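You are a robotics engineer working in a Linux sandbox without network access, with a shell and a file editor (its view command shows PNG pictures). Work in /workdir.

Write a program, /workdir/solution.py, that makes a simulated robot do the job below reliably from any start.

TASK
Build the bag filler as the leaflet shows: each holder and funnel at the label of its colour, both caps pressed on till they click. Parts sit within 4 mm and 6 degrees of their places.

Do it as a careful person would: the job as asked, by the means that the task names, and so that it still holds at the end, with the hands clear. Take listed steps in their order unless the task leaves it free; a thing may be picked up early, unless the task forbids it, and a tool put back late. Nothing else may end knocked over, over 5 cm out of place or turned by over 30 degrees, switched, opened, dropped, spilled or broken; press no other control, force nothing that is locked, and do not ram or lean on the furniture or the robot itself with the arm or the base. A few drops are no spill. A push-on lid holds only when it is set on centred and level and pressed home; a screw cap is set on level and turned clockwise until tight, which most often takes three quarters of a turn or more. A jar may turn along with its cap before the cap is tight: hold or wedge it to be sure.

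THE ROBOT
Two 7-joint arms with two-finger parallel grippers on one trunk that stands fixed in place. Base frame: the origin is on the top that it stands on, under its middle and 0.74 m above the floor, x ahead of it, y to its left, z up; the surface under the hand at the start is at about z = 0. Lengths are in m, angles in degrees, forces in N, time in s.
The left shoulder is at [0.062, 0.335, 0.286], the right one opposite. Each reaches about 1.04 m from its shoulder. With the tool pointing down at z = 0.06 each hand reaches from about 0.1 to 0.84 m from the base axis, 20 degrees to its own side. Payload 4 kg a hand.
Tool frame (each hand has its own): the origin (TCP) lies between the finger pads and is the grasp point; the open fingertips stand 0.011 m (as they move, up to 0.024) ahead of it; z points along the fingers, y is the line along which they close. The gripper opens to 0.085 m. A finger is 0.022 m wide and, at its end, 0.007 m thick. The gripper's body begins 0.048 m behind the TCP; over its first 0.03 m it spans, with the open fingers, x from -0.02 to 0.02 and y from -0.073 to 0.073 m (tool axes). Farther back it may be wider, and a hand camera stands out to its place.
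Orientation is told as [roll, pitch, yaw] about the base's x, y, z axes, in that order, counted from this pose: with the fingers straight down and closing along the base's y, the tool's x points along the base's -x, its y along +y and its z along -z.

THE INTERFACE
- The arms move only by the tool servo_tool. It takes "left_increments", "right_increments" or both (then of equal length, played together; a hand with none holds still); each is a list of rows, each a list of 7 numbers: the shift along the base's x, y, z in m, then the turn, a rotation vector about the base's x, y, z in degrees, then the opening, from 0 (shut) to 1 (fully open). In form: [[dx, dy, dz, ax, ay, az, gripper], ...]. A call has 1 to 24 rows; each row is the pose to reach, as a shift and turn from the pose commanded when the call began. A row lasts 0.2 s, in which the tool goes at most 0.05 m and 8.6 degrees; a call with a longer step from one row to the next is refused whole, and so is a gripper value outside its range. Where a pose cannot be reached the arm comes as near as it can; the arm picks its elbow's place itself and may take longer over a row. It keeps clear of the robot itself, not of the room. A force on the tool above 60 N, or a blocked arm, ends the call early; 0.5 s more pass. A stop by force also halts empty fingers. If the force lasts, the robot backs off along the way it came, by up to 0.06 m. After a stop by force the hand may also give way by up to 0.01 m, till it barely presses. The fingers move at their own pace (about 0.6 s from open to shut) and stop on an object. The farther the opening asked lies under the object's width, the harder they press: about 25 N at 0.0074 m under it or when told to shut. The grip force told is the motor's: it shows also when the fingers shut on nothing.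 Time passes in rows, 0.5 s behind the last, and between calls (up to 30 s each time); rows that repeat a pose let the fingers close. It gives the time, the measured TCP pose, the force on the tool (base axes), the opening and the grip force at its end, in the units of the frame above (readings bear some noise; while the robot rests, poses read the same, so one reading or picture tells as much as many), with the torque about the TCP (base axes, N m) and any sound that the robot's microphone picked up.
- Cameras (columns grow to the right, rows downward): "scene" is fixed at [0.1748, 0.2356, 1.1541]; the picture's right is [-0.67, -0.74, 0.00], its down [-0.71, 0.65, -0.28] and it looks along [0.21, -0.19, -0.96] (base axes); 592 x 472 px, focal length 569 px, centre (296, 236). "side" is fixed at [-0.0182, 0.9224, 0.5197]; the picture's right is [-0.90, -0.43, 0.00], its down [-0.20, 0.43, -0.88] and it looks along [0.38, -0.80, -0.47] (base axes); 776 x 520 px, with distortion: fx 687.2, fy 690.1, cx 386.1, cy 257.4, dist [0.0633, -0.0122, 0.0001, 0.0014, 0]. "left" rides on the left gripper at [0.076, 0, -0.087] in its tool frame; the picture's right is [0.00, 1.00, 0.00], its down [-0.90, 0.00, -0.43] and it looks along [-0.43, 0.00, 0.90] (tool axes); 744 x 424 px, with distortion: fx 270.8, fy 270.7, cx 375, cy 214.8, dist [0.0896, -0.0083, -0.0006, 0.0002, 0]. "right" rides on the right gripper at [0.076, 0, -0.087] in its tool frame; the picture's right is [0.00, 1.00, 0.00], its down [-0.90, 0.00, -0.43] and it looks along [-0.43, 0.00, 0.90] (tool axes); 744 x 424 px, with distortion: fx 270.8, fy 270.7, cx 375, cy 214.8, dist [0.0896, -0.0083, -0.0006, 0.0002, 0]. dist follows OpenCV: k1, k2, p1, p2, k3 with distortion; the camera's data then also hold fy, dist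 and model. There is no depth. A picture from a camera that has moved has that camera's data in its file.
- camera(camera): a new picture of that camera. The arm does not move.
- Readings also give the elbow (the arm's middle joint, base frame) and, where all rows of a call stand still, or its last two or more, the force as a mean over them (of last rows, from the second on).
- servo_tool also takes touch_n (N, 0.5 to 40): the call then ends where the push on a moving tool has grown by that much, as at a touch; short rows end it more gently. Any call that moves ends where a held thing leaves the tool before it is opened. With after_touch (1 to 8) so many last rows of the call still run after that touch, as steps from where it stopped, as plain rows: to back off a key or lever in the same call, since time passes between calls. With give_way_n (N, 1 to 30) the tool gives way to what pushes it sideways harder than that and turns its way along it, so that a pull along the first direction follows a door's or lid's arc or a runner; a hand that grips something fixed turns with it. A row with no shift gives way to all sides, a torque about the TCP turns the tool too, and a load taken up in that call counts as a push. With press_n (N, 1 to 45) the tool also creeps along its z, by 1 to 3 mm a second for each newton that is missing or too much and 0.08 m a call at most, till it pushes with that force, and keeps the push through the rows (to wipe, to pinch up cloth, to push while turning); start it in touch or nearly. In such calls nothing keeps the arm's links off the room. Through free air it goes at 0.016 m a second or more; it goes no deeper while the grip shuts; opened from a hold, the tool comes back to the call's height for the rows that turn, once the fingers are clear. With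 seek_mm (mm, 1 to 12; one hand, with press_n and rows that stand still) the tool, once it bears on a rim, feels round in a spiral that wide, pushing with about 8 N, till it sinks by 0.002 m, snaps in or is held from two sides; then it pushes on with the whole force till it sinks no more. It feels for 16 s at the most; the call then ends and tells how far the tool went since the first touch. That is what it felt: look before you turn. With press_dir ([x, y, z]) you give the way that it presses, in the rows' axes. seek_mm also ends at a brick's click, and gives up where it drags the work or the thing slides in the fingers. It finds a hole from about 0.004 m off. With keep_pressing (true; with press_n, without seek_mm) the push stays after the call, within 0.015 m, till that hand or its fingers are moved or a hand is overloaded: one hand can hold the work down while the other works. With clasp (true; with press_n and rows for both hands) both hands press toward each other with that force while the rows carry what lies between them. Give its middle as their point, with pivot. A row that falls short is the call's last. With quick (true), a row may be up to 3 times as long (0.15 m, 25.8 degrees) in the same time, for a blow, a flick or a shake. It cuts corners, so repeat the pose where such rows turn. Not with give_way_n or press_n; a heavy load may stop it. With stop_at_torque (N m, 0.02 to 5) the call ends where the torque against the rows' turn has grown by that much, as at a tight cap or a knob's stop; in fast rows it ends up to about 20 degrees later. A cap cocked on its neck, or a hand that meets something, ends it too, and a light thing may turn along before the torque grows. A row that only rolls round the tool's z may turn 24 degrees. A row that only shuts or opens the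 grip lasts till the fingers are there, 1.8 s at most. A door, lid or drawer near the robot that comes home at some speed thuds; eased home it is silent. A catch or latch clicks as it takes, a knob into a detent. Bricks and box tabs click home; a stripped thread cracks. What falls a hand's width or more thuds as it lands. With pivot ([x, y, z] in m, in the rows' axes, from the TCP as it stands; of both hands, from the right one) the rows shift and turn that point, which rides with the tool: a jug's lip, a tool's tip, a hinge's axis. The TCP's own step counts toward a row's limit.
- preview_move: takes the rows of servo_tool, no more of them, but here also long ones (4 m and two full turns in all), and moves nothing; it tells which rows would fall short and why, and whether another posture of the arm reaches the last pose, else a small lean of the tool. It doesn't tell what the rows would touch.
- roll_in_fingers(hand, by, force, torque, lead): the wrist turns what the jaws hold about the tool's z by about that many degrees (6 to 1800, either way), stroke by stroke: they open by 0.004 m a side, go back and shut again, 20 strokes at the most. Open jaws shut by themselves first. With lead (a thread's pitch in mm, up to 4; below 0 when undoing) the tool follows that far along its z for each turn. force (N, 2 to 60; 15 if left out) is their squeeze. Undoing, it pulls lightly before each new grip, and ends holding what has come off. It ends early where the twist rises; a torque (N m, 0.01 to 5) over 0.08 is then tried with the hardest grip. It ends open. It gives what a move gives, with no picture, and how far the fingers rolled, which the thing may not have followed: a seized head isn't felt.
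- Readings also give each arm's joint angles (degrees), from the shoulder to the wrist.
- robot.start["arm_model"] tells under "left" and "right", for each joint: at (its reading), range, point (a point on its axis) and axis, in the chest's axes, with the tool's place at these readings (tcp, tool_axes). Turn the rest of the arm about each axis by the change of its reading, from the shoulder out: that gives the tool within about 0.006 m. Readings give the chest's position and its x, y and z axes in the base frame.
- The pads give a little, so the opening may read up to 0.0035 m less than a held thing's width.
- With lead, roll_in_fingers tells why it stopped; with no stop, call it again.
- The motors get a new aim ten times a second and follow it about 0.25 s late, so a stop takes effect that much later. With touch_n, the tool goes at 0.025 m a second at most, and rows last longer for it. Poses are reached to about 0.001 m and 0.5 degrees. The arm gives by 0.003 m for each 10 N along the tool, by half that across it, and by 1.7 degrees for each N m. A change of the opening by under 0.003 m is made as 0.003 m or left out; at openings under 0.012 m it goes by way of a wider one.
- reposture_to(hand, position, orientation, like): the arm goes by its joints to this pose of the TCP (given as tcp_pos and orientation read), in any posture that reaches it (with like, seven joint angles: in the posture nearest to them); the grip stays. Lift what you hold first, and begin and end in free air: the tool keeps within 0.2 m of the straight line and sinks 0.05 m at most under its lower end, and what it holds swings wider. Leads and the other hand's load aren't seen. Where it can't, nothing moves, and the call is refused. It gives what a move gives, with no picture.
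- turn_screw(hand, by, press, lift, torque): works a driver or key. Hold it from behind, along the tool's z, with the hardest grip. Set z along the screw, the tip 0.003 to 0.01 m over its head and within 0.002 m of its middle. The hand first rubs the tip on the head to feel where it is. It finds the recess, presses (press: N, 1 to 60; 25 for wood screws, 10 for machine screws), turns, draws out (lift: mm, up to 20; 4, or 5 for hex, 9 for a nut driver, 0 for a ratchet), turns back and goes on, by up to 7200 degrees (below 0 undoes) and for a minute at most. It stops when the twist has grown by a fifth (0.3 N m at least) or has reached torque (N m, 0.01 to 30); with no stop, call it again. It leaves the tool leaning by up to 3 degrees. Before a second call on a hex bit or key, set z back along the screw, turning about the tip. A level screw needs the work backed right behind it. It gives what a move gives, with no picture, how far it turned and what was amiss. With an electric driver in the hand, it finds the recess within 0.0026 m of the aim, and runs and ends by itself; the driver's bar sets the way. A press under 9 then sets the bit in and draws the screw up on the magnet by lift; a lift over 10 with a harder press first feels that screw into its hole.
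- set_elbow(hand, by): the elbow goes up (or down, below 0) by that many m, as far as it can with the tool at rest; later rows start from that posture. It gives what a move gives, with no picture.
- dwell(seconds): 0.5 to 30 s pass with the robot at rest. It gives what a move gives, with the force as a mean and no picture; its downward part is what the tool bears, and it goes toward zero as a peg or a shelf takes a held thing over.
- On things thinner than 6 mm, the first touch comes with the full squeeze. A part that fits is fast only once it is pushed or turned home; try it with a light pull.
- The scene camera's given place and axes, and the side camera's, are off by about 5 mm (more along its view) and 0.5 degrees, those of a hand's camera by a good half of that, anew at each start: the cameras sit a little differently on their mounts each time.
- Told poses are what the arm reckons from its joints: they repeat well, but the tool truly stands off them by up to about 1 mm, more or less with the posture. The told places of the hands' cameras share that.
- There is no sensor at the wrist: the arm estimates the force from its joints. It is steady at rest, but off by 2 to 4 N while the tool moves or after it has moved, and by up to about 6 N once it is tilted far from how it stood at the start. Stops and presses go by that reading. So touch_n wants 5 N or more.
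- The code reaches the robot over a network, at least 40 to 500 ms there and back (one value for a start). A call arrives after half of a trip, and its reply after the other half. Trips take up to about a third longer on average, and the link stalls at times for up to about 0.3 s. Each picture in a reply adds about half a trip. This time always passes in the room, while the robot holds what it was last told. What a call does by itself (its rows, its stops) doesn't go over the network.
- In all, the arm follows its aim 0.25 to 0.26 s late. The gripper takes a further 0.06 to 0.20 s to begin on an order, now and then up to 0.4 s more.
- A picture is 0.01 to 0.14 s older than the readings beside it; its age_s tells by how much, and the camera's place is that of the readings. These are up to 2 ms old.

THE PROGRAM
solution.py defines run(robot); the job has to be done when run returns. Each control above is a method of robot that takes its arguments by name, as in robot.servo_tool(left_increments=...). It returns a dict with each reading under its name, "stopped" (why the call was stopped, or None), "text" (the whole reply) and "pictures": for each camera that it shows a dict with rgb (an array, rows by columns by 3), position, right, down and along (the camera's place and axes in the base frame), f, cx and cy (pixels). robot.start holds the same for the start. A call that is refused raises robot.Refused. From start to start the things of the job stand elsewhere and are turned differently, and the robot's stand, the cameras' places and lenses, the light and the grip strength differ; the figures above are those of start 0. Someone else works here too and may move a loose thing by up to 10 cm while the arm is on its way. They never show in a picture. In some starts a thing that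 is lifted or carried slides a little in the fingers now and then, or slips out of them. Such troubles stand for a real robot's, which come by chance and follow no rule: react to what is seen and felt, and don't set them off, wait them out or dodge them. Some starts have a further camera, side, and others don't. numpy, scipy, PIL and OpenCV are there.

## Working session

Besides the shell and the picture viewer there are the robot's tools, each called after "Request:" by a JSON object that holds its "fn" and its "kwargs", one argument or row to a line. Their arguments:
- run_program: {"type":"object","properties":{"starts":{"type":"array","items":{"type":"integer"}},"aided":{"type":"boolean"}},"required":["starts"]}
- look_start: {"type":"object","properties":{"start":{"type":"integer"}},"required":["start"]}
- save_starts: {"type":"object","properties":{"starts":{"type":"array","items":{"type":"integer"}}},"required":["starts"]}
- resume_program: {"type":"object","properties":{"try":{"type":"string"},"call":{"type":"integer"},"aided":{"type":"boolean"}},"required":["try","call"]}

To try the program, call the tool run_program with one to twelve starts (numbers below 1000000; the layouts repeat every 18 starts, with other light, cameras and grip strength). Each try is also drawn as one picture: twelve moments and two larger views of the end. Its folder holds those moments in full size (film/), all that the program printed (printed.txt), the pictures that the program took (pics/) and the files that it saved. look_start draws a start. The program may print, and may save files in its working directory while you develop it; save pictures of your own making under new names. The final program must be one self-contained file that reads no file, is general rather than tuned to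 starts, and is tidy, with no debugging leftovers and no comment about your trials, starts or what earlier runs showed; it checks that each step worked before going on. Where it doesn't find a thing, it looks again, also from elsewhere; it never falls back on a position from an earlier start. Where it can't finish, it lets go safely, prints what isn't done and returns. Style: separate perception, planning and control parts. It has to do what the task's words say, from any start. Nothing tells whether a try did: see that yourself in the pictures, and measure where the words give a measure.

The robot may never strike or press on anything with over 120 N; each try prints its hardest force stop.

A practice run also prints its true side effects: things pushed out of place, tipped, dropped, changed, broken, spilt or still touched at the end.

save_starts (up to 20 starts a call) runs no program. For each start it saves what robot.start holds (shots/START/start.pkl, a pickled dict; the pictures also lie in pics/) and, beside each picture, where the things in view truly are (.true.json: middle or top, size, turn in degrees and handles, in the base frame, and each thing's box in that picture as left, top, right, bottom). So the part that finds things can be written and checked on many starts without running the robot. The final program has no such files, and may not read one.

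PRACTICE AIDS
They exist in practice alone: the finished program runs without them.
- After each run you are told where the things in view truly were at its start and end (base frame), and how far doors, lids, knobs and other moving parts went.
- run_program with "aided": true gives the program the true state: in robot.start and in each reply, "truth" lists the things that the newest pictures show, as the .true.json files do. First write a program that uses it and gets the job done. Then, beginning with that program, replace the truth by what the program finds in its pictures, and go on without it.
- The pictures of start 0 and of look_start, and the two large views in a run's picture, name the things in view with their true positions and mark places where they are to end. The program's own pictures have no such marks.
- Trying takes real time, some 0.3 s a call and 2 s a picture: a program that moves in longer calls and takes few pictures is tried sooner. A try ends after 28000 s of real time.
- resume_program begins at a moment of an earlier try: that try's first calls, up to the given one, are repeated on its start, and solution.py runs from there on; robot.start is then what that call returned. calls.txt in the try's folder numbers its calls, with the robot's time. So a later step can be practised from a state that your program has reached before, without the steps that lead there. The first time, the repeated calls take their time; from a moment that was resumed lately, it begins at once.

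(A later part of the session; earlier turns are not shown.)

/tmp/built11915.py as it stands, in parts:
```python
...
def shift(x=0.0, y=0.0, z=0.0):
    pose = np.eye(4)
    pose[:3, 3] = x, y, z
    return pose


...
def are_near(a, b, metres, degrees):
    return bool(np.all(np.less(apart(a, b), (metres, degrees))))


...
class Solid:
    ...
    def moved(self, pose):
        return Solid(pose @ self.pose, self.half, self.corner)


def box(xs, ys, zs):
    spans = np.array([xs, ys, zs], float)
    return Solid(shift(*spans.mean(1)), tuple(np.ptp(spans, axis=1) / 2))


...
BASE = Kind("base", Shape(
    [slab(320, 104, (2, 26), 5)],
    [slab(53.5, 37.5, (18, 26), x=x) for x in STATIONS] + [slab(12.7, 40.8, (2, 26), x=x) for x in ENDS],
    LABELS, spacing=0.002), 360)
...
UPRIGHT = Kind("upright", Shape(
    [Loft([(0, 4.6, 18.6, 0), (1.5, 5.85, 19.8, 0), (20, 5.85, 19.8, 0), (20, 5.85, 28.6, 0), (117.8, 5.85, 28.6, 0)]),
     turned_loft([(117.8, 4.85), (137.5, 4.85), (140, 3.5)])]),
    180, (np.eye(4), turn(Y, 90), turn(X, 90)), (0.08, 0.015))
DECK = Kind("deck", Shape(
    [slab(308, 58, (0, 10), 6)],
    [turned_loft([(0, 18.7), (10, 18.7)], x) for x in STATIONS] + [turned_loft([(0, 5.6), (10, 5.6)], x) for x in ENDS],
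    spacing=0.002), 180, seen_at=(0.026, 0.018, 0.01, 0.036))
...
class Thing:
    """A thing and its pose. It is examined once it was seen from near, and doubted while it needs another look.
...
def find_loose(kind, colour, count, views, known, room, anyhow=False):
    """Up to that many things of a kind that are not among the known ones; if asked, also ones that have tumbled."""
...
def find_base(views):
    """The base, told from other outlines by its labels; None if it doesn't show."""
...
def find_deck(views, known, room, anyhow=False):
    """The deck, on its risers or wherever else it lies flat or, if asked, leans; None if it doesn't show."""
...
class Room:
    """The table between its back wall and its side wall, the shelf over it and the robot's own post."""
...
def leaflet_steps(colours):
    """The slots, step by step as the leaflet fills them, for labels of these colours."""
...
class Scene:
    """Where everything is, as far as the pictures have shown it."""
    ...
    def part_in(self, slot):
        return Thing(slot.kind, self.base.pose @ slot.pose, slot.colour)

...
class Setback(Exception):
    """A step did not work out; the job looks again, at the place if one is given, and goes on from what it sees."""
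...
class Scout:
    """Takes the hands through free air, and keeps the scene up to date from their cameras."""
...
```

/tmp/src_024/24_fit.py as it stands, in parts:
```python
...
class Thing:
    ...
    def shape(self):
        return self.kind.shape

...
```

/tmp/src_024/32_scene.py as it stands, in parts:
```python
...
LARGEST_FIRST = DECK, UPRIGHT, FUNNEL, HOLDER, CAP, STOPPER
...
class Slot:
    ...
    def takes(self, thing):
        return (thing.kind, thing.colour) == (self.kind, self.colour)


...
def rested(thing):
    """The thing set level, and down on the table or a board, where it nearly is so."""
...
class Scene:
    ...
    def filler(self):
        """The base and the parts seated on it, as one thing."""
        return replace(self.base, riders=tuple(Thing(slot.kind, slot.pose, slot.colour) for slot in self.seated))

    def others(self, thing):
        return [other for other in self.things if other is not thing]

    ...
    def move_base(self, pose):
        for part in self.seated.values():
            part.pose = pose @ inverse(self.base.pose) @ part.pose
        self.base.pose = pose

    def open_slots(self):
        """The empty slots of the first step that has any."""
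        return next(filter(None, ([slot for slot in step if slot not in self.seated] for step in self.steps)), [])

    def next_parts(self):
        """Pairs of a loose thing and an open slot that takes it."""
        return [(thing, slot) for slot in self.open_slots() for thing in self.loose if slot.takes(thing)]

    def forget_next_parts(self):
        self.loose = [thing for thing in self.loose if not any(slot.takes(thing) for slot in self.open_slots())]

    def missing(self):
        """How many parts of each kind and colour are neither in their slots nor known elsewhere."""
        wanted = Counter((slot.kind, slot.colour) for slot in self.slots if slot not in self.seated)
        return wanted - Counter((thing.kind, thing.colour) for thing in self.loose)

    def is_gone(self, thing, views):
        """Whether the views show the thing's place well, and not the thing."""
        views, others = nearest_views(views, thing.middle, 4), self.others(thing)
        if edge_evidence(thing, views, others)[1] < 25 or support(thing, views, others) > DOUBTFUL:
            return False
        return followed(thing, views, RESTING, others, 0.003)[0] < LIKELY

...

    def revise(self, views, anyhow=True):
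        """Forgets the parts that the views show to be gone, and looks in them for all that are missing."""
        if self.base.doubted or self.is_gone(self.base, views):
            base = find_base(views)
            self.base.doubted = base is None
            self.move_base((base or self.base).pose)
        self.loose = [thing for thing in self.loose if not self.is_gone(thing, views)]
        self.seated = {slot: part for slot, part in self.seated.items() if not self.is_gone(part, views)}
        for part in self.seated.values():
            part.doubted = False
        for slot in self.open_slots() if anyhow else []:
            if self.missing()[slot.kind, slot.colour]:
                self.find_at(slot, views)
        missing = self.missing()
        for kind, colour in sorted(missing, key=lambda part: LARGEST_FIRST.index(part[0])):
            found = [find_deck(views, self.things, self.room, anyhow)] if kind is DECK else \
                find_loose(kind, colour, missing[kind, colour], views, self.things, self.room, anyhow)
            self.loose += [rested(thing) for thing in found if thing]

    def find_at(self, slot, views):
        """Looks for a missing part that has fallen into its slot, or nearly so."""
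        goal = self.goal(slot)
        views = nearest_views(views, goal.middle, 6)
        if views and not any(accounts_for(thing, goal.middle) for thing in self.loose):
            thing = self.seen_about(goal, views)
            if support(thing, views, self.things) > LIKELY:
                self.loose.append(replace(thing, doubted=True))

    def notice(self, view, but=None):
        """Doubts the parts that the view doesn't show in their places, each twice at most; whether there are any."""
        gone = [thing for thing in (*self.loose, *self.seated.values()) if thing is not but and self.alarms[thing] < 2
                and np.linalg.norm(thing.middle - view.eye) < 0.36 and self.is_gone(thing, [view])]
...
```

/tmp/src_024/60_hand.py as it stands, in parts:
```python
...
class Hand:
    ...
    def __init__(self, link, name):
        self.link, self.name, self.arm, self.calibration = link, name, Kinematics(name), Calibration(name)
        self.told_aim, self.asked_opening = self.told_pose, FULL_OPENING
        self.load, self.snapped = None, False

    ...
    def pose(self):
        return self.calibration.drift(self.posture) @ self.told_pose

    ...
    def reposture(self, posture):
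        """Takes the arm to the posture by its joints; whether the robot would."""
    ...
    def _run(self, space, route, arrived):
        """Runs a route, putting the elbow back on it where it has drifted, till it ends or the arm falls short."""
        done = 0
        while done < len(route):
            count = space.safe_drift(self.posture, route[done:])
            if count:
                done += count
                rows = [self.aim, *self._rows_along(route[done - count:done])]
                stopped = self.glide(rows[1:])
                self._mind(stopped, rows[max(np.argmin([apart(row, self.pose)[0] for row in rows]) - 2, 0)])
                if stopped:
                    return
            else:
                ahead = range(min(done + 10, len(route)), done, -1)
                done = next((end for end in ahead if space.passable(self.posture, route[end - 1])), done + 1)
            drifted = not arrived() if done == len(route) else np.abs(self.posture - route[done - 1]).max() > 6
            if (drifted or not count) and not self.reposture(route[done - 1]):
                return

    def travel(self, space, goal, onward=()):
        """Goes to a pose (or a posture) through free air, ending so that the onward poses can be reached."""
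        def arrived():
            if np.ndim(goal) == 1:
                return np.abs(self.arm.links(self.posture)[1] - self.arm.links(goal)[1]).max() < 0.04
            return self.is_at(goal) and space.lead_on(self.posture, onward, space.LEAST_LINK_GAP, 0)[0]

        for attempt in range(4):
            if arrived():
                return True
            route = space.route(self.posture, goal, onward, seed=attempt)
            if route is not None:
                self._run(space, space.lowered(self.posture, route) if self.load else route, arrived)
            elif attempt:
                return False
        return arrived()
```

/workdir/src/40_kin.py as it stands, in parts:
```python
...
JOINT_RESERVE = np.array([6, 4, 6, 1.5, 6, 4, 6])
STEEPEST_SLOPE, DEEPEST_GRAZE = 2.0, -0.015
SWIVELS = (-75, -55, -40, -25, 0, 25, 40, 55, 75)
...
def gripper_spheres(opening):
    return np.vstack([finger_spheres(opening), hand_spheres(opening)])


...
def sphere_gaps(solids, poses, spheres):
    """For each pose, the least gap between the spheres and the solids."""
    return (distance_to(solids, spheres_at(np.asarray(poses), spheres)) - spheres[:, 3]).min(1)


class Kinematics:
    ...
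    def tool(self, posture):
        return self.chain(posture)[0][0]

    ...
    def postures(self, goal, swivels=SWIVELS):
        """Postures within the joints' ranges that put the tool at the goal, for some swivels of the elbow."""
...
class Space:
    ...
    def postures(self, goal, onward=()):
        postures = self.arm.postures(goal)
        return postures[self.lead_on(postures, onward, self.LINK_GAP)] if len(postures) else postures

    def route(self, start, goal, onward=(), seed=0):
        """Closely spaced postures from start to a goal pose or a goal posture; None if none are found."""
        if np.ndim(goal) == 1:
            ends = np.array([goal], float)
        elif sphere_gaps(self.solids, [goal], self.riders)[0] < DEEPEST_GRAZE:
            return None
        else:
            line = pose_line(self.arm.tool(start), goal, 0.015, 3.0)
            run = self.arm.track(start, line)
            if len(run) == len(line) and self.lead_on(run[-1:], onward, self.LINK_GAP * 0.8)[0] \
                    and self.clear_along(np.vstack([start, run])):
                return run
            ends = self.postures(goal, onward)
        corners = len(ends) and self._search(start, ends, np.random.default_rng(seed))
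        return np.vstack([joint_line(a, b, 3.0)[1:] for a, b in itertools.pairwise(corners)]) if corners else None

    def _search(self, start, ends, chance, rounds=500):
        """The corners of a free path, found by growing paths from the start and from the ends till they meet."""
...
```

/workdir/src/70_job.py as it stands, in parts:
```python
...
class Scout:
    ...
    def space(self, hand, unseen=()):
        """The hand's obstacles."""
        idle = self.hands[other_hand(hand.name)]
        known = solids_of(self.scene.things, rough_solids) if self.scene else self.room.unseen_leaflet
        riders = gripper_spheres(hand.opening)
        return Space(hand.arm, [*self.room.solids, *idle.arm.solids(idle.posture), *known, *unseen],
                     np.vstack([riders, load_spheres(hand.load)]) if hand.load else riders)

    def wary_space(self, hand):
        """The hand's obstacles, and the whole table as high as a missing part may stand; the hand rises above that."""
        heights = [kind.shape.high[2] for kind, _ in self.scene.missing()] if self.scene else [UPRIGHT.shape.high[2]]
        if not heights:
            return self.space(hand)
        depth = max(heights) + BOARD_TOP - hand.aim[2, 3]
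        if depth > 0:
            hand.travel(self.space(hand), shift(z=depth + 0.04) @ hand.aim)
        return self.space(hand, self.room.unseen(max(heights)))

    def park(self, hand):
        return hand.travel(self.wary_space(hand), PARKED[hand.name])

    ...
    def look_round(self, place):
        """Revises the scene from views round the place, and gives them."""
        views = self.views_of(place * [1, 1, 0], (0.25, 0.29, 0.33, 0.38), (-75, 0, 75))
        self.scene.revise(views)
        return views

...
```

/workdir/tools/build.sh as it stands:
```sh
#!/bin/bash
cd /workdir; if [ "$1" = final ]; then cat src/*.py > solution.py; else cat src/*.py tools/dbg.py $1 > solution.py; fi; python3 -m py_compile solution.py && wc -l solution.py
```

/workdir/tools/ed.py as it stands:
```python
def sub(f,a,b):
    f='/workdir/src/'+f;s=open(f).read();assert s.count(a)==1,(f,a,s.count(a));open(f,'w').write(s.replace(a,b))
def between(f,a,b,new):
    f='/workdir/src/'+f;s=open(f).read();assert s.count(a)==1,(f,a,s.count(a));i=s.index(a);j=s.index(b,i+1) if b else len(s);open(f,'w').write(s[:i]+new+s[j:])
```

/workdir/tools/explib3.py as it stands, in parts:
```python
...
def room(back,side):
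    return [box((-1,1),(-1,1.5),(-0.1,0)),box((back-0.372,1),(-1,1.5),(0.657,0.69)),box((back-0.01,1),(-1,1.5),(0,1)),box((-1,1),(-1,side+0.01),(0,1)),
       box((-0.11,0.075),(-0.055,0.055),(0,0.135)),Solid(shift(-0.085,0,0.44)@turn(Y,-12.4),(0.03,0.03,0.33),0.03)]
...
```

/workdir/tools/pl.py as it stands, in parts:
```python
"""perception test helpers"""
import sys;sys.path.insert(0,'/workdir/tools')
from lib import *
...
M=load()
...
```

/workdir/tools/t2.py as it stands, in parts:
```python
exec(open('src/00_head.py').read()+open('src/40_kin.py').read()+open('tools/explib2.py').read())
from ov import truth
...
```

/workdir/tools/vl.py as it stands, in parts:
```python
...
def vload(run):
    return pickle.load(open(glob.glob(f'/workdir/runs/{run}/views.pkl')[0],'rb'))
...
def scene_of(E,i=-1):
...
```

View /workdir/view/a.png

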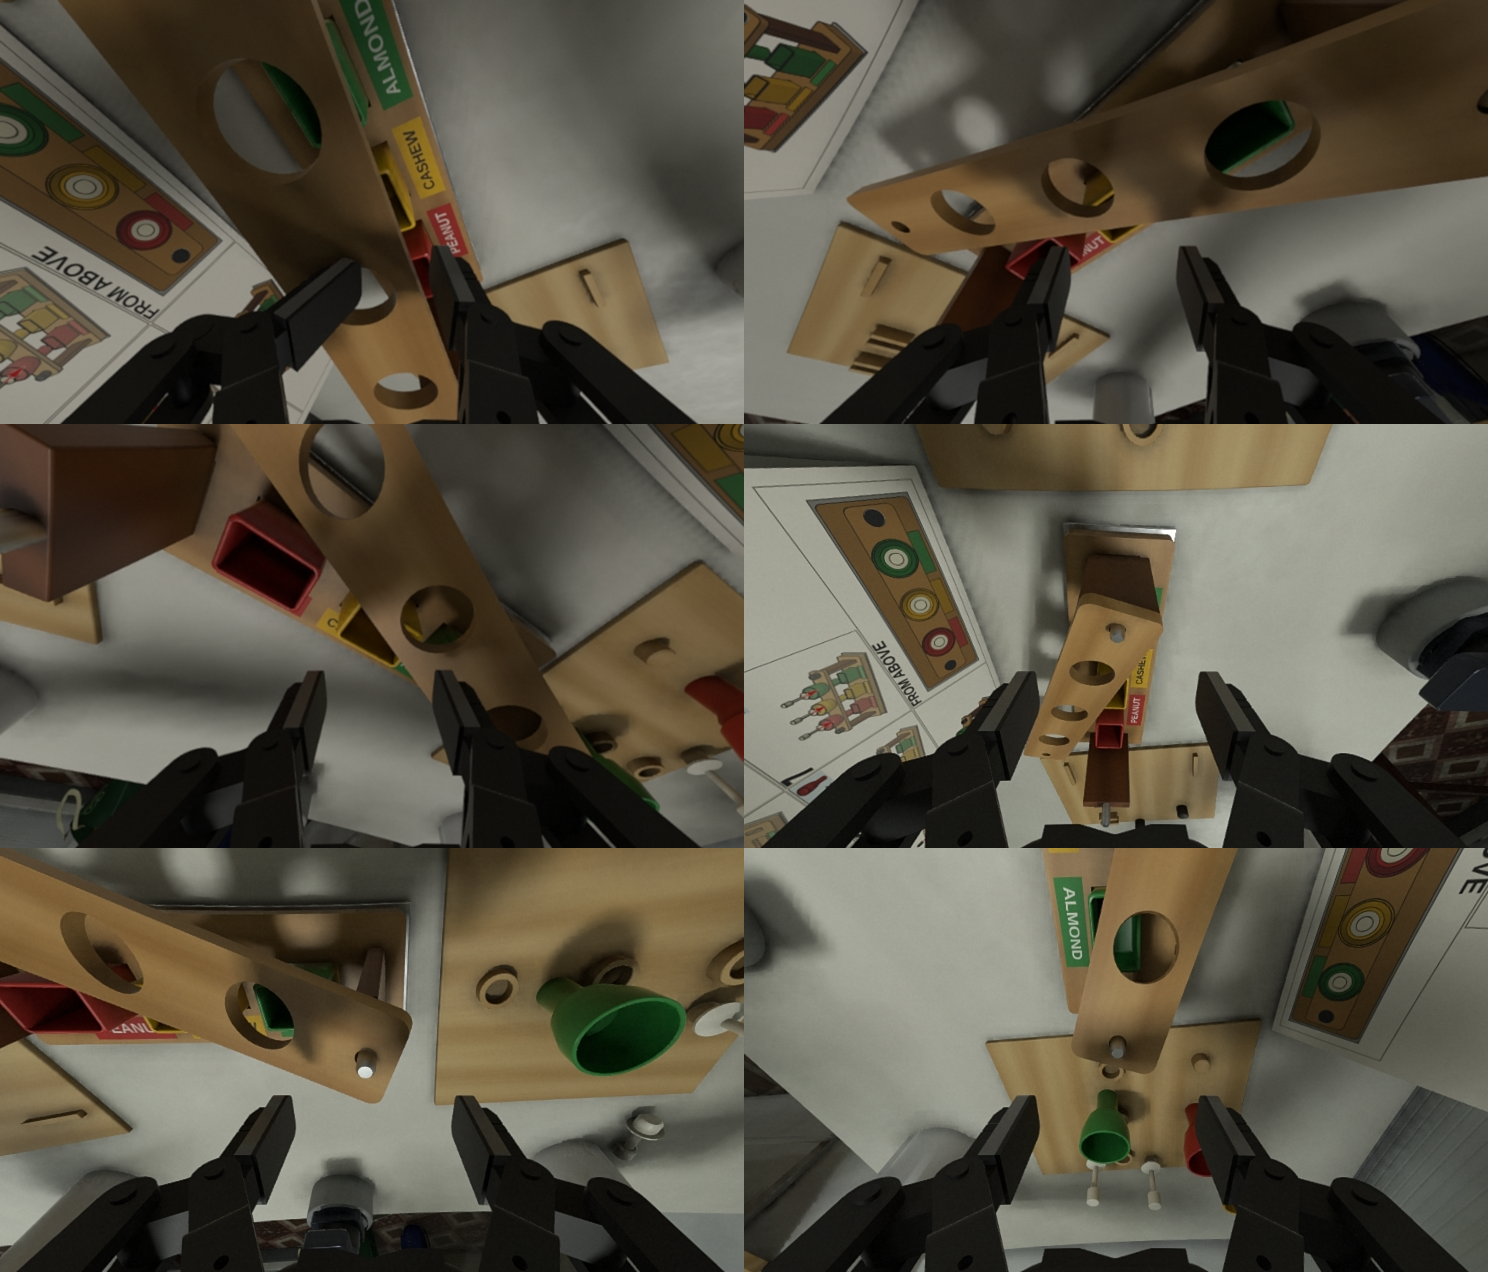

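```bash
cd /workdir; cat src/10_shapes.py src/12_things.py; sed -n 60,145p src/00_head.py; cat tools/ed.py tools/drop.py; grep -n "route(" tools/*.py
```

```text
# ======================================================================================================
# Models: shapes
# ======================================================================================================

class Loft:
    """A body through a stack of rounded rectangles, given in mm as height, half length, half width, corner."""

    def __init__(self, rings, x=0.0, y=0.0):
        self.rings, self.middle = np.array(rings, float) / 1000, np.array([x, y, 0]) / 1000

    def depth(self, points):
        """About how far inside the points lie; below zero outside."""
        x, y, z = np.moveaxis(points - self.middle, -1, 0)
        heights = self.rings[:, 0]
        half_x, half_y, corner = (np.interp(z, heights, column) for column in self.rings.T[1:])
        x, y = np.abs(x) - half_x + corner, np.abs(y) - half_y + corner
        side = np.hypot(np.maximum(x, 0), np.maximum(y, 0)) + np.minimum(np.maximum(x, y), 0) - corner
        return np.minimum(-side, np.minimum(z - heights[0], heights[-1] - z))

    def mesh(self):
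        """Corner points by ring and by turn, closed at both ends, and the normals of the faces between them."""
        count = 48 if self.rings[:, 3].any() else 4
        angles = (np.arange(count) + 0.5) * 2 * np.pi / count
        outward = np.column_stack([np.cos(angles), np.sin(angles)])
        rings = np.vstack([self.rings[0] * [1, 0, 0, 0], self.rings, self.rings[-1] * [1, 0, 0, 0]])[:, None]
        flat = np.sign(outward) * (rings[..., 1:3] - rings[..., 3:]) + outward * rings[..., 3:]
        corners = np.dstack([flat, np.broadcast_to(rings[..., 0], flat.shape[:2])]) + self.middle
        turned = np.roll(corners, -1, axis=1)
        return corners, unit(np.cross(turned[1:] - corners[:-1], corners[1:] - turned[:-1]))


def turned_loft(profile, x=0.0, y=0.0):
    """A round body from pairs of height and radius."""
    return Loft([(z, radius, radius, radius) for z, radius in profile], x, y)


def slab(length, width, zs, corner=0.0, x=0.0, y=0.0):
    return Loft([(z, length / 2, width / 2, corner) for z in zs], x, y)


class Shape:
    """Bodies, less their hollows, with printed patches on them; and the edges that a picture may show."""

    def __init__(self, bodies, hollows=(), patches=(), spacing=0.0015):
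        self.bodies, self.hollows = bodies, hollows
        self.corners = np.vstack([body.mesh()[0].reshape(-1, 3) for body in bodies])
        self.low, self.high = self.corners.min(0), self.corners.max(0)
        self.middle = (self.low + self.high) / 2
        edges = [self._edges(loft) for loft in (*bodies, *hollows)] + [self._outline(patch) for patch in patches]
        starts, ends, first, second, printed = map(np.concatenate, zip(*edges))
        counts = np.ceil(np.linalg.norm(ends - starts, axis=1) / spacing - 1e-6).astype(int)
        counts[((first * second).sum(1) > 0.9999) & ~printed] = 0
        which = np.repeat(np.arange(len(counts)), counts)
        shares = (np.arange(len(which)) - (np.cumsum(counts) - counts)[which] + 0.5) / counts[which]
        self.points = starts[which] + shares[:, None] * (ends - starts)[which]
        self.tangents, self.faces = unit(ends - starts)[which], np.stack([first[which], second[which]])
        self.printed, self.creased = printed[which], (self.faces[0] * self.faces[1]).sum(1) < 0.6
        scattered = np.random.default_rng(0).uniform(self.low, self.high, (2000, 3))
        self.core = scattered[self.depth(scattered) > 0.001][:40]

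    def _edges(self, loft):
        corners, normals = loft.mesh()
        if loft in self.hollows:
            mouths = self.depth(corners[[0, -1], 0] + [-0.0004 * Z, 0.0004 * Z]) < 0
            normals[[0, -1]] *= np.where(mouths, -1, 1)[:, None, None]
            normals = -normals
        around = corners[1:-1], np.roll(corners, -1, axis=1)[1:-1], normals[:-1], normals[1:]
        upward = corners[:-1], corners[1:], np.roll(normals, 1, axis=1), normals
        columns = [np.vstack([a.reshape(-1, 3), b.reshape(-1, 3)]) for a, b in zip(around, upward)]
        return *columns, np.zeros(len(columns[0]), bool)

    @staticmethod
    def _outline(patch):
        ring = patch.mesh()[0][1]
        up = np.tile(Z, (len(ring), 1))
        return ring, np.roll(ring, -1, axis=0), up, up, np.ones(len(ring), bool)

    def depth(self, points):
        inside = np.max([body.depth(points) for body in self.bodies], axis=0)
        for hollow in self.hollows:
            inside = np.minimum(inside, -hollow.depth(points))
        return inside

    def resting(self, tipped):
        """The pose in which the shape, turned so, lies on the plane z = 0 with its middle over the origin."""
        x, y, _ = carry(tipped, self.middle)
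        return shift(-x, -y, -carry(tipped, self.corners)[:, 2].min()) @ tipped

    def hides(self, eye, points, margin=0.00015, steps=40):
        """Which of the points the shape hides from the eye; all in the shape's own frame."""
        rays = eye - points
        bounds = (np.array([self.low, self.high])[:, None] - points) / np.where(rays == 0, 1e-9, rays)
        enter, leave = np.maximum(bounds.min(0).max(1), 0), np.minimum(bounds.max(0).min(1), 1)
        hidden = enter < leave
        shares = np.linspace(enter[hidden], leave[hidden], steps + 1)[1:, :, None]
        hidden[hidden] = (self.depth(points[hidden] + shares * rays[hidden]) > margin).any(0)
        return hidden

    def edges_from(self, eye):
        """The edge points that face the eye, as indices, and which of them are rims with a gap behind."""
        facing = ((eye - self.points) * self.faces).sum(2) > 0
        rim = facing[0] != facing[1]
        chosen = np.flatnonzero(rim | (facing[0] & (self.creased | self.printed)))
        return chosen, rim[chosen] | self.printed[chosen]


# ======================================================================================================
# Models: the things of the job (sizes in mm, each about the middle of its underside)
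# ======================================================================================================

COLOURS = ("red", "yellow", "green")
STATIONS, ENDS = (-80, 0, 80), (-138, 138)
BOARD_TOP = 0.008


@dataclass(eq=False)
class Kind:
    """A kind of thing. It looks the same again after period degrees about its own axis, where 0 means round.
    Tips are the ways it can rest, upright first; seen_at are heights at which it then shows its material.
    Flips are the turns about its y axis after which it has much the same outline; its mouth, a patch of
    points over its open end, tells them apart."""
    name: str
    shape: Shape
    period: int
    tips: tuple = (np.eye(4),)
    seen_at: tuple = ()
    flips: tuple = ()
    mouth: np.ndarray = None

    @property
    def may_lean(self):
        return self.shape.high[2] < 0.06


LABELS = [slab(66, 22, (26, 26), x=x, y=-36) for x in STATIONS]
BASE = Kind("base", Shape(
    [slab(320, 104, (2, 26), 5)],
    [slab(53.5, 37.5, (18, 26), x=x) for x in STATIONS] + [slab(12.7, 40.8, (2, 26), x=x) for x in ENDS],
    LABELS, spacing=0.002), 360)
HOLDER = Kind("holder", Shape(
    [Loft([(0, 23.7, 15.8, 1.3), (2, 25.7, 17.85, 3.3), (51.4, 25.7, 17.85, 3.3), (52, 25.1, 17.25, 2.7)])],
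    [slab(46.4, 30.7, (3, 52), 2.8)]),
    180, (np.eye(4), turn(X, 90), turn(Y, 90), turn(X, 180)), (0.035, 0.02), (90, 180, 270),
    square_of_shifts(1.5 * X, Y, 0.0154, 0.0022) + 0.052 * Z)
UPRIGHT = Kind("upright", Shape(
    [Loft([(0, 4.6, 18.6, 0), (1.5, 5.85, 19.8, 0), (20, 5.85, 19.8, 0), (20, 5.85, 28.6, 0), (117.8, 5.85, 28.6, 0)]),
     turned_loft([(117.8, 4.85), (137.5, 4.85), (140, 3.5)])]),
    180, (np.eye(4), turn(Y, 90), turn(X, 90)), (0.08, 0.015))
DECK = Kind("deck", Shape(
    [slab(308, 58, (0, 10), 6)],
    [turned_loft([(0, 18.7), (10, 18.7)], x) for x in STATIONS] + [turned_loft([(0, 5.6), (10, 5.6)], x) for x in ENDS],
    spacing=0.002), 180, seen_at=(0.026, 0.018, 0.01, 0.036))
CAP = Kind("cap", Shape(
    [turned_loft([(0, 11.3), (16.7, 11.3), (18, 9.2), (19, 5.8)])], [turned_loft([(0, 5.2), (13, 5.2)])],
    spacing=0.001), 0, (np.eye(4), turn(Y, 88), turn(Y, 180)), (0.016, 0.034), (180,),
    square_of_shifts(X, Y, 0.006, 0.001))
FUNNEL = Kind("funnel", Shape(
    [turned_loft([(0, 14), (30.5, 14), (36, 18), (43.9, 18), (43.9, 23), (65.7, 29), (83.6, 29)])],
    [turned_loft([(0, 10.8), (44, 10.8), (47, 12.4), (47, 19.6), (66, 25.8), (83.6, 26.4)])]),
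    0, (np.eye(4), turn(Y, 77), turn(Y, 180)), (0.07, 0.03))
STOPPER = Kind("stopper", Shape(
    [turned_loft([(0, 7.4), (4, 10.2), (16, 10.2), (16, 15.5), (18, 15.5), (23.5, 4), (58, 4), (58, 7), (60, 8.9),
                  (77, 8.9), (78, 8)])], spacing=0.001),
    0, (np.eye(4), turn(Y, 96.5), turn(Y, 180)), (0.078, 0.025, 0.012))
FUNNEL_BOARD = Kind("funnel board", Shape(
    [slab(270, 320, (0, 8))] + [turned_loft([(8, 15), (20, 15)], x, -12) for x in (-88, 0, 88)]
    + [turned_loft([(8, 9.5), (25, 9.5)], x, 95) for x in (-88, 0, 88)],
    [turned_loft([(8, 11), (20, 11)], x, -12) for x in (-88, 0, 88)], spacing=0.003), 360)
FRAME_BOARD = Kind("frame board", Shape(
    [slab(270, 320, (0, 8))] + [slab(6, 36, (8, 22), x=x + side, y=70) for x in (-95, -20) for side in (-9.5, 9.5)]
    + [slab(72, 8, (8, 16), x=85, y=y) for y in (-115, 115)], spacing=0.003), 360)
BOARDS = FUNNEL_BOARD, FRAME_BOARD
LEAFLET = Kind("leaflet", Shape([slab(420, 324, (0, 4))], spacing=0.004), 360, (turn(X, 54),))

def nudged(pose, step):
    """The pose shifted by step[:3] and turned about its own origin by step[3:] (radians, outer axes)."""
    result = pose.copy()
    result[:3, :3] = Rotation.from_rotvec(step[3:]).as_matrix() @ pose[:3, :3]
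    result[:3, 3] += step[:3]
    return result


def step_between(start, end):
    """The step for which nudged(start, step) is end."""
    return np.r_[end[:3, 3] - start[:3, 3], Rotation.from_matrix(end[:3, :3] @ start[:3, :3].T).as_rotvec()]


def angle_between(a, b):
    return np.degrees(np.arccos(np.clip(unit(a) @ unit(b), -1, 1)))


def apart(a, b):
    """How far two poses lie apart, in m and in degrees."""
    step = step_between(a, b)
    return np.linalg.norm(step[:3]), np.degrees(np.linalg.norm(step[3:]))


def are_near(a, b, metres, degrees):
    return bool(np.all(np.less(apart(a, b), (metres, degrees))))


def levelled(pose):
    """The pose with its z upright."""
    return nudged(pose, np.r_[0, 0, 0, unit(np.cross(pose[:3, 2], Z)) * np.radians(angle_between(pose[:3, 2], Z))])


def heading(direction):
    return np.degrees(np.arctan2(direction[1], direction[0]))


def level_direction(degrees):
    return np.array([np.cos(np.radians(degrees)), np.sin(np.radians(degrees)), 0.0])


def square_of_shifts(first, second, reach, step):
    steps = np.arange(-reach, reach + step / 2, step)
    return (steps[:, None, None] * first + steps[:, None] * second).reshape(-1, 3)


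def cube_of_shifts(reach, step):
    return np.array(list(itertools.product(np.arange(-reach, reach + step / 2, step), repeat=3)))


@dataclass
class Solid:
    """A box with rounded upright corners; with corners as large as it is wide, a cylinder."""
    pose: np.ndarray
    half: tuple
    corner: float = 0.0

    def moved(self, pose):
        return Solid(pose @ self.pose, self.half, self.corner)


def box(xs, ys, zs):
    spans = np.array([xs, ys, zs], float)
    return Solid(shift(*spans.mean(1)), tuple(np.ptp(spans, axis=1) / 2))


def cylinder(radius, zs, x=0.0, y=0.0):
    return Solid(shift(x, y, np.mean(zs)), (radius, radius, np.ptp(zs) / 2), radius)


def distance_to(solids, points, reach=0.12):
    """Signed distance from each point to the nearest solid; at most reach."""
    flat = points.reshape(-1, 3)
    nearest = np.full(len(flat), reach)
    low, high = flat.min(0, initial=9) - reach, flat.max(0, initial=-9) + reach
    for solid in solids:
        axes, middle = solid.pose[:3, :3], solid.pose[:3, 3]
        extent = np.abs(axes) @ solid.half
        if (middle + extent < low).any() or (middle - extent > high).any():
            continue
        x, y, z = np.abs(axes.T @ (flat - middle).T) - np.array(solid.half)[:, None]
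        x, y = x + solid.corner, y + solid.corner
        side = np.hypot(np.maximum(x, 0), np.maximum(y, 0)) + np.minimum(np.maximum(x, y), 0) - solid.corner
        gap = np.hypot(np.maximum(side, 0), np.maximum(z, 0)) + np.minimum(np.maximum(side, z), 0)
        np.minimum(nearest, gap, out=nearest)
    return nearest.reshape(points.shape[:-1])
def sub(f,a,b):
    f='/workdir/src/'+f;s=open(f).read();assert s.count(a)==1,(f,a,s.count(a));open(f,'w').write(s.replace(a,b))
def between(f,a,b,new):
    f='/workdir/src/'+f;s=open(f).read();assert s.count(a)==1,(f,a,s.count(a));i=s.index(a);j=s.index(b,i+1) if b else len(s);open(f,'w').write(s[:i]+new+s[j:])

# ---------------- practice hook: lets go of the load on purpose, to exercise the recovery
_DROP={'rng':None,'load':None,'at':None,'done':Counter(),'moved':0.0}
_DROP_P={HOLDER:0.3,UPRIGHT:0.5,DECK:DECK_P,CAP:0.4,FUNNEL:0.35,STOPPER:0.35}
_servo=Hand.servo
def _servo2(s,poses,**o):
    D=_DROP
    if D['rng'] is None: D['rng']=np.random.default_rng(int(abs(s.pose[0,3])*1e5)+SALT+int(s.link.robot.start['pictures']['left']['rgb'].sum())%1000)
    if s.load and not o:
        if D['load'] is not s.load:
            k=s.load.thing.kind;D['load']=s.load;D['moved']=0.0;far=np.linalg.norm((s.load.origin.thing.middle-_JOB[0].scene.base.middle)[:2])
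            D['at']=D['rng'].uniform(0.03,far+(0.2 if k is DECK else 0.05)) if D['rng'].uniform()<_DROP_P[k] and D['done'][k]<(1 if k is DECK else 2) else None
        if D['at']:
            gone=D['moved']+np.cumsum([apart(a,b)[0] for a,b in itertools.pairwise([s.aim,*poses])]);D['moved']=gone[-1]
            if gone[-1]>D['at']:
                i=min(int(np.argmax(gone>D['at'])),20);poses=list(poses[:i+3]);poses+=poses[-1:]*(i+3-len(poses));D['at']=None;D['done'][s.load.thing.kind]+=1
                steps=[step_between(s.aim,p) for p in poses];g=s.asked_opening/FULL_OPENING
                rows=[[*st[:3].tolist(),*np.degrees(st[3:]).tolist(),g if j<i else min(1,(s.load.grip.width+0.008)/FULL_OPENING)] for j,st in enumerate(steps)]
                load,s.load=s.load,None;s._call('servo_tool',inverse(s.calibration.drift(s.posture))@poses[-1],**{s.name+'_increments':rows});_servo(s,[s.aim]*3)
                L('DROPPED',load.thing.kind.name,_mm(s.pose[:3,3]));s.load=load;return _servo(s,[s.aim]*2)
    return _servo(s,poses,**o)
Hand.servo=_servo2
_JOB=[];_sinit=Scout.__init__
def _sinit2(s,robot): _JOB.append(s);_sinit(s,robot)
Scout.__init__=_sinit2
tools/t_route.py:16:        n+=1;res=[sp.route(q,M.PARKED[h],seed=k) for k in range(3)];ok=[r is not None for r in res];ln+=np.mean([len(r) for r in res if r is not None] or [0])
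```

```bash
cd /workdir; cp -r src /tmp/src_032; export OMP_NUM_THREADS=1; python3 - <<'E'
import sys;sys.path.insert(0,'/workdir/tools')
from ed import *
# routes
sub('40_kin.py','def route(self, start, goal, onward=(), seed=0):','def route(self, start, goal, onward, chance):')
sub('40_kin.py','''            ends = self.postures(goal, onward)
        corners = len(ends) and self._search(start, ends, np.random.default_rng(seed))
''','''            ends = self.postures(goal, onward)
            if are_near(self.arm.tool(start), goal, 0.004, 2.0):
                ends = ends[np.abs(ends - start).max(1) > POSTURE_PLAY]
        corners = len(ends) and self._search(start, ends, chance)
''')
sub('40_kin.py','''STEEPEST_SLOPE, DEEPEST''','''POSTURE_PLAY = 6
STEEPEST_SLOPE, DEEPEST''')
sub('60_hand.py','self.load, self.snapped = None, False','self.load, self.snapped, self.chance = None, False, np.random.default_rng(0)')
sub('60_hand.py','route = space.route(self.posture, goal, onward, seed=attempt)','route = space.route(self.posture, goal, onward, self.chance)')
sub('60_hand.py','''            drifted = not arrived() if done == len(route) else np.abs(self.posture - route[done - 1]).max() > 6
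''','''            drifted = np.abs(self.posture - route[done - 1]).max() > POSTURE_PLAY if route[done:].size else not arrived()
''')
# unseen space
between('70_job.py','    def wary_space(self, hand):','    def park(','''    def wary_space(self, hand):
        """The hand's obstacles, and the space in which missing parts may be; the hand first rises out of that."""
        unseen = self.scene.unseen() if self.scene else self.room.unseen(UPRIGHT.shape.high[2])
        rises = [shift(z=rise) @ hand.aim for rise in np.arange(0, 0.3, 0.01)]
        clear = np.argmax(sphere_gaps(unseen, rises, gripper_spheres(hand.opening)) > 0)
        if clear:
            hand.travel(self.space(hand), shift(z=0.02) @ rises[clear])
        return self.space(hand, unseen)

''')
sub('70_job.py','(0.25, 0.29, 0.33, 0.38), (-75, 0, 75))','(0.25, 0.29, 0.33, 0.38, 0.43), (-75, 0, 75))')
sub('32_scene.py','''    def is_gone(self, thing, views):''','''    def unseen(self):
        """The space in which the missing parts may be: on the table or on the filler. A deck may lean on anything."""
        heights = [(UPRIGHT if kind is DECK else kind).shape.high[2] for kind, _ in self.missing()]
        if not heights:
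            return []
        top = max([BASE.shape.high[2]] + [slot.pose[2, 3] + slot.kind.shape.high[2] for slot in self.seated])
        return [*self.room.unseen(max(heights)), box((-0.17, 0.17), (-0.06, 0.06), (0, top + 0.04)).moved(self.base.pose)]

    def is_gone(self, thing, views):''')
between('32_scene.py','    def revise(self, views, anyhow=True):','    def find_at(','''    def revise(self, views, anyhow=True):
        """Forgets the parts that the views show to be gone, and looks in them for all that are missing.
        The deck comes first: as long as it isn't found, it may be what hides the others."""
        if self.base.doubted or self.is_gone(self.base, views):
            base = find_base(views)
            self.base.doubted = base is None
            self.move_base((base or self.base).pose)
        for kinds in (LARGEST_FIRST[:1], LARGEST_FIRST[1:]):
            if not self.missing()[DECK, ""]:
                self.forget([thing for thing in self.things if thing.kind in kinds and self.is_gone(thing, views)])
            for kind, colour in itertools.product(kinds, {slot.colour: None for slot in self.slots}):
                self.seek(kind, colour, views, anyhow)
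        for part in self.seated.values():
            part.doubted = False

    def forget(self, things):
        self.loose = [thing for thing in self.loose if thing not in things]
        self.seated = {slot: part for slot, part in self.seated.items() if part not in things}

    def seek(self, kind, colour, views, anyhow):
        """Looks for the missing parts of one sort: if asked, in their slots and however they have tumbled."""
        for slot in self.slots if anyhow else []:
            if slot not in self.seated and (slot.kind, slot.colour) == (kind, colour) and self.missing()[kind, colour]:
                self.find_at(slot, views)
        count = self.missing()[kind, colour]
        if count:
            found = [find_deck(views, self.things, self.room, anyhow)] if kind is DECK else \\
                find_loose(kind, colour, count, views, self.things, self.room, anyhow)
            self.loose += [rested(thing) for thing in found if thing]

''')
sub('32_scene.py','''        self.loose = [thing for thing in self.loose if not any(slot.takes(thing) for slot in self.open_slots())]
''','''        self.forget([thing for thing, _ in self.next_parts()])
''')
sub('32_scene.py','''            for kind, colour in itertools.product(kinds, {slot.colour: None for slot in self.slots}):
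                self.seek(kind, colour, views, anyhow)
''','''            for kind, colour in [sort for kind in kinds for sort in self.missing() if sort[0] is kind]:
                self.seek(kind, colour, views, anyhow)
''')
E
grep -n "class Thing" -B2 -A40 src/24_fit.py | head -70; awk 'length>120{print FILENAME":"FNR}' src/*.py
```

```text
9-
10-@dataclass(eq=False)
11:class Thing:
12-    """A thing and its pose. It is examined once it was seen from near, and doubted while it needs another look.
13-    Riders are things that move with it; their poses are given in its frame."""
14-    kind: Kind
15-    pose: np.ndarray
16-    colour: str = ""
17-    examined: bool = False
18-    doubted: bool = False
19-    riders: tuple = ()
20-
21-    @property
22-    def shape(self):
23-        return self.kind.shape
24-
25-    @property
26-    def middle(self):
27-        return carry(self.pose, self.shape.middle)
28-
29-    @property
30-    def parts(self):
31-        return [self, *(rider.at(self.pose @ rider.pose) for rider in self.riders)]
32-
33-    def at(self, pose):
34-        return Thing(self.kind, pose, self.colour, riders=self.riders)
35-
36-    def turned(self, about):
37-        """The thing turned about its middle, by a rotation vector in degrees."""
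38-        centring = shift(*self.shape.middle)
39-        return self.at(nudged(self.pose @ centring, np.r_[0, 0, 0, np.radians(about)]) @ inverse(centring))
40-
41-    def flipped(self):
42-        return [self.turned(degrees * self.pose[:3, 1]) for degrees in self.kind.flips]
43-
44-    def hides(self, eye, points):
45-        inward = inverse(self.pose)
46-        return self.shape.hides(carry(inward, eye), carry(inward, points))
47-
48-
49-class Sighting:
50-    """The edges of one thing that one picture should show."""
51-
src/32_scene.py:152
src/60_hand.py:182
```

```bash
cd /workdir; export OMP_NUM_THREADS=1; python3 - <<'E'
import sys;sys.path.insert(0,'/workdir/tools')
from ed import *
sub('60_hand.py','''            drifted = np.abs(self.posture - route[done - 1]).max() > POSTURE_PLAY if route[done:].size else not arrived()
            if (drifted or not count) and not self.reposture(route[done - 1]):
''','''            kept = arrived() if done == len(route) else np.abs(self.posture - route[done - 1]).max() <= POSTURE_PLAY
            if not (kept and count) and not self.reposture(route[done - 1]):
''')
sub('32_scene.py','''        return [*self.room.unseen(max(heights)), box((-0.17, 0.17), (-0.06, 0.06), (0, top + 0.04)).moved(self.base.pose)]
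''','''        on_filler = box((-0.17, 0.17), (-0.06, 0.06), (0, top + 0.04)).moved(self.base.pose)
        return [*self.room.unseen(max(heights)), on_filler]
''')
sub('40_kin.py','''        """Closely spaced postures from start to a goal pose or a goal posture; None if none are found."""
''','''        """Closely spaced postures from start to a goal pose or a goal posture; None if none are found.
        The robot takes up a posture only roughly, so one close to where it stands is no remedy for a bad one."""
''')
E
awk 'length>120{print FILENAME":"FNR}' src/*.py; tools/build.sh; grep -n -E "^24[4-9] " runs/032_start65/calls.txt
```

```text
2859 solution.py
244:244 537.3 s camera
245:245 542.5 s servo_tool
246:246 544.7 s reposture_to
247:247 547.5 s servo_tool
248:248 547.7 s camera
249:249 550.0 s servo_tool
```

```bash
cd /workdir; export OMP_NUM_THREADS=1; cat > tools/mkres.py <<'E'
"""mkres.py RUN VIEW -> /tmp/x.py: restores the scene as it was at that view (the held part is missing)"""
from vl import *
run,i=sys.argv[1],int(sys.argv[2])
E=vload(run);s=scene_of(E,i)
err={h:[e['errors'] for e in E[:i+1] if e['hand']==h][-1].tolist() for h in M.HANDS}
T=lambda t:(t.kind.name,t.pose.round(6).tolist(),t.colour)
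st=dict(room=(float(s.room.back),float(s.room.side)),base=T(s.base),colours=[x.colour for x in s.steps[0]],fix=[T(t) for t in s.fixtures],loose=[T(t) for t in s.loose],seated=[s.slots.index(x) for x in s.seated],err=err,hand=E[i]['hand'])
open('/tmp/x.py','w').write(f'''
_ST={st!r}
_KK={{k.name:k for k in list(globals().values()) if isinstance(k,Kind)}}
def _ex(s):
    T=lambda t:Thing(_KK[t[0]],np.array(t[1]),t[2])
    s.room=Room(*_ST['room']);c=Scene.__new__(Scene);c.room=s.room;c.base=T(_ST['base']);c.steps=leaflet_steps(_ST['colours']);c.slots=[x for st in c.steps for x in st]
    c.fixtures=[T(t) for t in _ST['fix']];c.loose=[T(t) for t in _ST['loose']];c.alarms=Counter();c.seated={{}}
    for k in _ST['seated']: c.seated[c.slots[k]]=replace(c.part_in(c.slots[k]),examined=True)
    for h,hand in s.hands.items(): hand.calibration.errors=np.array(_ST['err'][h]);hand.asked_opening=hand.opening
    s.scene=c
    raise Setback('resumed',s.hands[_ST['hand']].pose[:3,3])
Scout.explore=_ex
''')
print(len(st['loose']),st['seated'])
E
cd tools; python3 mkres.py 032_start65 62; cd ..; tools/build.sh /tmp/x.py
```

```text
8 [1, 2, 0, 3, 4]
2871 solution.py
```

Request:
{"fn": "resume_program", "kwargs": {
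  "try": "032_start65",
  "call": 249,
  "aided": true
}}

```text
start 65: the program ran to its end; ended at 1491 s after 418 calls; force stops 0; side effects: none; picture: runs/033_start65/film.png
truly, at the start (base frame, m): filler base middle [0.362, 0.049, 0.013], turned -93.0 degrees; upright middle [0.379, 0.496, 0.078], turned -83.0 degrees; upright middle [0.389, 0.422, 0.078], turned -83.0 degrees; funnel deck middle [0.333, 0.309, 0.021], turned 7.0 degrees; red bag holder middle [0.24, -0.368, 0.034], turned -90.0 degrees; red funnel middle [0.445, -0.28, 0.05], turned -90.0 degrees; stopper middle [0.378, -0.386, 0.047], turned -131.0 degrees; yellow bag holder middle [0.2, -0.166, 0.034], turned 35.0 degrees; yellow funnel middle [0.496, -0.372, 0.05], turned 3.0 degrees; stopper middle [0.124, -0.385, 0.013], turned -85.0 degrees; green bag holder middle [0.207, -0.287, 0.034], turned -5.0 degrees; green funnel middle [0.324, -0.244, 0.05], turned -41.0 degrees; stopper middle [0.292, -0.368, 0.047], turned 135.0 degrees; locking cap middle [0.31, 0.524, 0.018], turned 10.0 degrees; locking cap middle [0.224, 0.458, 0.018], turned -143.0 degrees; filler leaflet middle [0.62, 0.05, 0.133], turned -90.0 degrees
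truly, at the end (base frame, m): filler base middle [0.362, 0.049, 0.013], turned -93.0 degrees; upright middle [0.354, -0.089, 0.076], turned -94.0 degrees; upright middle [0.371, 0.186, 0.076], turned -94.0 degrees; funnel deck middle [0.362, 0.049, 0.129], turned -94.0 degrees; red bag holder middle [0.368, 0.128, 0.044], turned -94.0 degrees; red funnel middle [0.368, 0.129, 0.132], turned -48.0 degrees; stopper middle [0.363, 0.05, 0.16], turned -58.0 degrees; yellow bag holder middle [0.362, 0.049, 0.044], turned 87.0 degrees; yellow funnel middle [0.363, 0.049, 0.132], turned 60.0 degrees; stopper middle [0.368, 0.128, 0.16], turned 107.0 degrees; green bag holder middle [0.358, -0.031, 0.044], turned 87.0 degrees; green funnel middle [0.358, -0.03, 0.132], turned -15.0 degrees; stopper middle [0.358, -0.031, 0.16], turned -169.0 degrees; locking cap middle [0.354, -0.089, 0.144], turned -74.0 degrees; locking cap middle [0.371, 0.186, 0.144], turned 154.0 degrees; funnel board middle [0.35, -0.28, 0.012], turned -90.0 degrees
Setback: resumed.
The bag filler is built.
calls 418 views 90 cpu 193 real 668 MB 221
```

```bash
cd /workdir; head -60 runs/033_start65/log.txt | cut -c1-200; grep -c TIGHT runs/033_start65/log.txt
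```

```text
   1 LOOK l view 0 __init__
   2 LOOK r view 1 __init__
SETBACK resumed
   3 servo l 3  t552 [362.8, 50.0, 234.7] F [-1.5, -0.2, -1.3] w 49.2  
   4 servo l 6  t554 [358.1, 39.2, 231.2] F [-1.7, 3.8, 2.9] w 49.2  
   5 LOOK l view 2 views_from
   6 servo l 14  t557 [371.2, 41.9, 231.5] F [-1.9, 1.8, 1.3] w 49.2  
   7 LOOK l view 3 views_from
   8 servo l 14  t561 [373.3, 55.7, 230.7] F [-0.4, -0.8, 1.1] w 49.2  
   9 LOOK l view 4 views_from
REVIEW deck 7.7/5 sup 0.42 err[-1.4, 0.0, -3.9] tilt 4.6/5 dyaw 1.6
REVISE 3 views cpu 20 gone [] new [('deck', [0.368, 0.048, 0.141], 0.73, 'err[0.3, -0.2, 0.7] tilt 4.6/5 dyaw 0.5', True)] missing []
   10 servo l 24  t587 [387.2, 50.9, 214.6] F [-2.2, 2.1, 3.2] w 49.2  
   11 servo l 4  t589 [389.6, 50.8, 212.8] F [-2.0, 0.3, 3.8] w 49.2  
   12 LOOK l view 5 views_from
   13 servo l 24  t595 [375.1, 64.8, 208.4] F [-0.7, 1.3, 1.0] w 49.2  
   14 servo l 17  t599 [368.9, 68.6, 210.8] F [-0.7, 2.5, -0.5] w 49.2  
   15 repos l 0  t601 [368.4, 68.6, 211.0] F [-1.7, 0.8, -0.6] w 49.2  
   16 servo l 7  t603 [367.2, 69.3, 212.6] F [-0.7, 1.5, 0.8] w 49.2  
   17 LOOK l view 6 views_from
   18 servo l 17  t607 [347.0, 47.1, 213.1] F [-1.0, 0.3, -0.3] w 49.2  
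SWUNG 49 mm left [-97.5, -55.8, -85.8, 94.3, -53.6, 101.0, 11.0] pred [-98.0, -63.0, -77.0, 94.0, -59.0, 110.0, 17.0] from [-91.3, -52.8, -89.3, 94.7, -43.1, 87.1, 92.5]
   19 LOOK l view 7 views_from
   20 servo l 16  t611 [367.5, 26.5, 212.6] F [-2.2, 0.5, 2.3] w 49.2  
SWUNG 33 mm left [-94.7, -60.6, -75.1, 102.3, -66.9, 100.7, -66.0] pred [-96.0, -66.0, -70.0, 103.0, -70.0, 107.0, -63.0] from [-97.5, -55.8, -85.8, 94.3, -53.6, 101.0, 11.0]
   21 LOOK l view 8 views_from
IDENT deck True 4 views [0.368 0.048 0.141] sup 0.76 err[0.2, -0.2, 1.0] tilt 4.6/5 dyaw 0.5 cpu 1
REVISE 7 views cpu 2 gone [] new [] missing []
PLAN call 21  deck [0.368 0.048 0.141] -> deck right grip 0 tilts 5/0 cpu 0 MB 204 real 180
   22 servo l 21  t620 [162.5, 505.2, 269.5] F [-1.0, 0.9, 0.7] w 49.2  
   23 servo r 19  t625 [367.5, 41.7, 221.6] F [-1.1, 2.9, 1.5] w 71.9  
   24 servo r 2  t626 [367.5, 41.6, 221.4] F [-1.1, 2.9, 1.5] w 77.9  
   25 LOOK r view 9 take
      followed deck 0.76 moved [0.2, 0.2, 0.1] 0.1 err[0.4, -0.0, 1.1] tilt 4.5/5 dyaw 0.5
   26 servo r 2  t628 [367.5, 41.6, 221.4] F [-1.1, 2.8, 1.4] w 77.9  
   27 servo r 15 {'touch_n': 6.0} t631 [368.6, 46.8, 151.9] F [1.0, 1.0, 0.4] w 77.9  
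   28 LOOK r view 10 _grasp
      followed deck 0.89 moved [-0.1, -0.1, -0.0] 0.1 err[0.3, -0.2, 1.0] tilt 4.5/5 dyaw 0.4
   29 servo r 2  t634 [368.6, 46.8, 152.2] F [1.1, 1.0, 0.3] w 58.1  
   30 servo r 5 {'touch_n': 12.0} t635 [368.5, 46.7, 164.2] F [-0.8, 0.6, -0.7] w 58.1  
   31 servo r 3  t637 [367.7, 46.8, 201.3] F [0.9, 2.7, 0.1] w 58.1  
      lowered mean z 194 -> 194 8 8
   32 servo r 4  t638 [409.5, 44.7, 191.7] F [-0.5, 2.0, -0.7] w 58.1  
   33 repos r 0  t640 [409.4, 45.1, 192.6] F [-0.5, 1.1, -0.5] w 58.1  
   34 servo r 3  t641 [433.2, 44.5, 189.1] F [0.2, 0.4, 0.6] w 58.1  
   35 LOOK r view 11 _lined_up
      inhand deck 0.82 moved [0.2, -0.3, 0.3] 0.2 err[0.4, 0.3, 0.2] tilt 0.3/1 dyaw 0.2
      followed base 0.78 moved [-0.6, -0.1, 0.0] 0.1 err[0.6, 0.1, 1.2] tilt 0.1/0 dyaw -0.5
      lowered mean z 190 -> 190 5 5
   36 servo r 6  t645 [363.4, 49.9, 189.8] F [1.4, 0.5, -0.2] w 58.1  
   37 LOOK r view 12 _lined_up
      inhand deck 0.87 moved [0.2, -0.1, 0.1] 0.3 err[0.5, -0.1, 0.7] tilt 0.5/0 dyaw -0.3
   38 servo r 3  t648 [362.3, 49.0, 168.8] F [1.6, 2.5, -0.3] w 58.1  
   39 LOOK r view 13 _lined_up
      inhand deck 0.88 moved [0.5, -0.3, 0.2] 0.2 err[0.8, -0.1, 0.9] tilt 0.2/1 dyaw -0.2
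   40 servo r 2  t650 [362.4, 49.0, 168.6] F [1.7, 2.4, -0.3] w 58.1  
   41 servo r 21 {'touch_n': 6.0} t654 [362.6, 49.3, 140.8] F [-1.6, 3.1, 0.6] w 58.1 TOUCH 
   42 servo r 2  t656 [362.6, 49.4, 140.7] F [-1.8, 3.2, 0.7] w 78.5  
   43 servo r 6 {'touch_n': 12.0} t657 [362.4, 48.8, 160.6] F [-1.4, 1.9, -2.9] w 78.5  
   44 servo r 4  t659 [362.6, 49.8, 210.8] F [-0.5, 1.0, -0.3] w 78.5  
0
```

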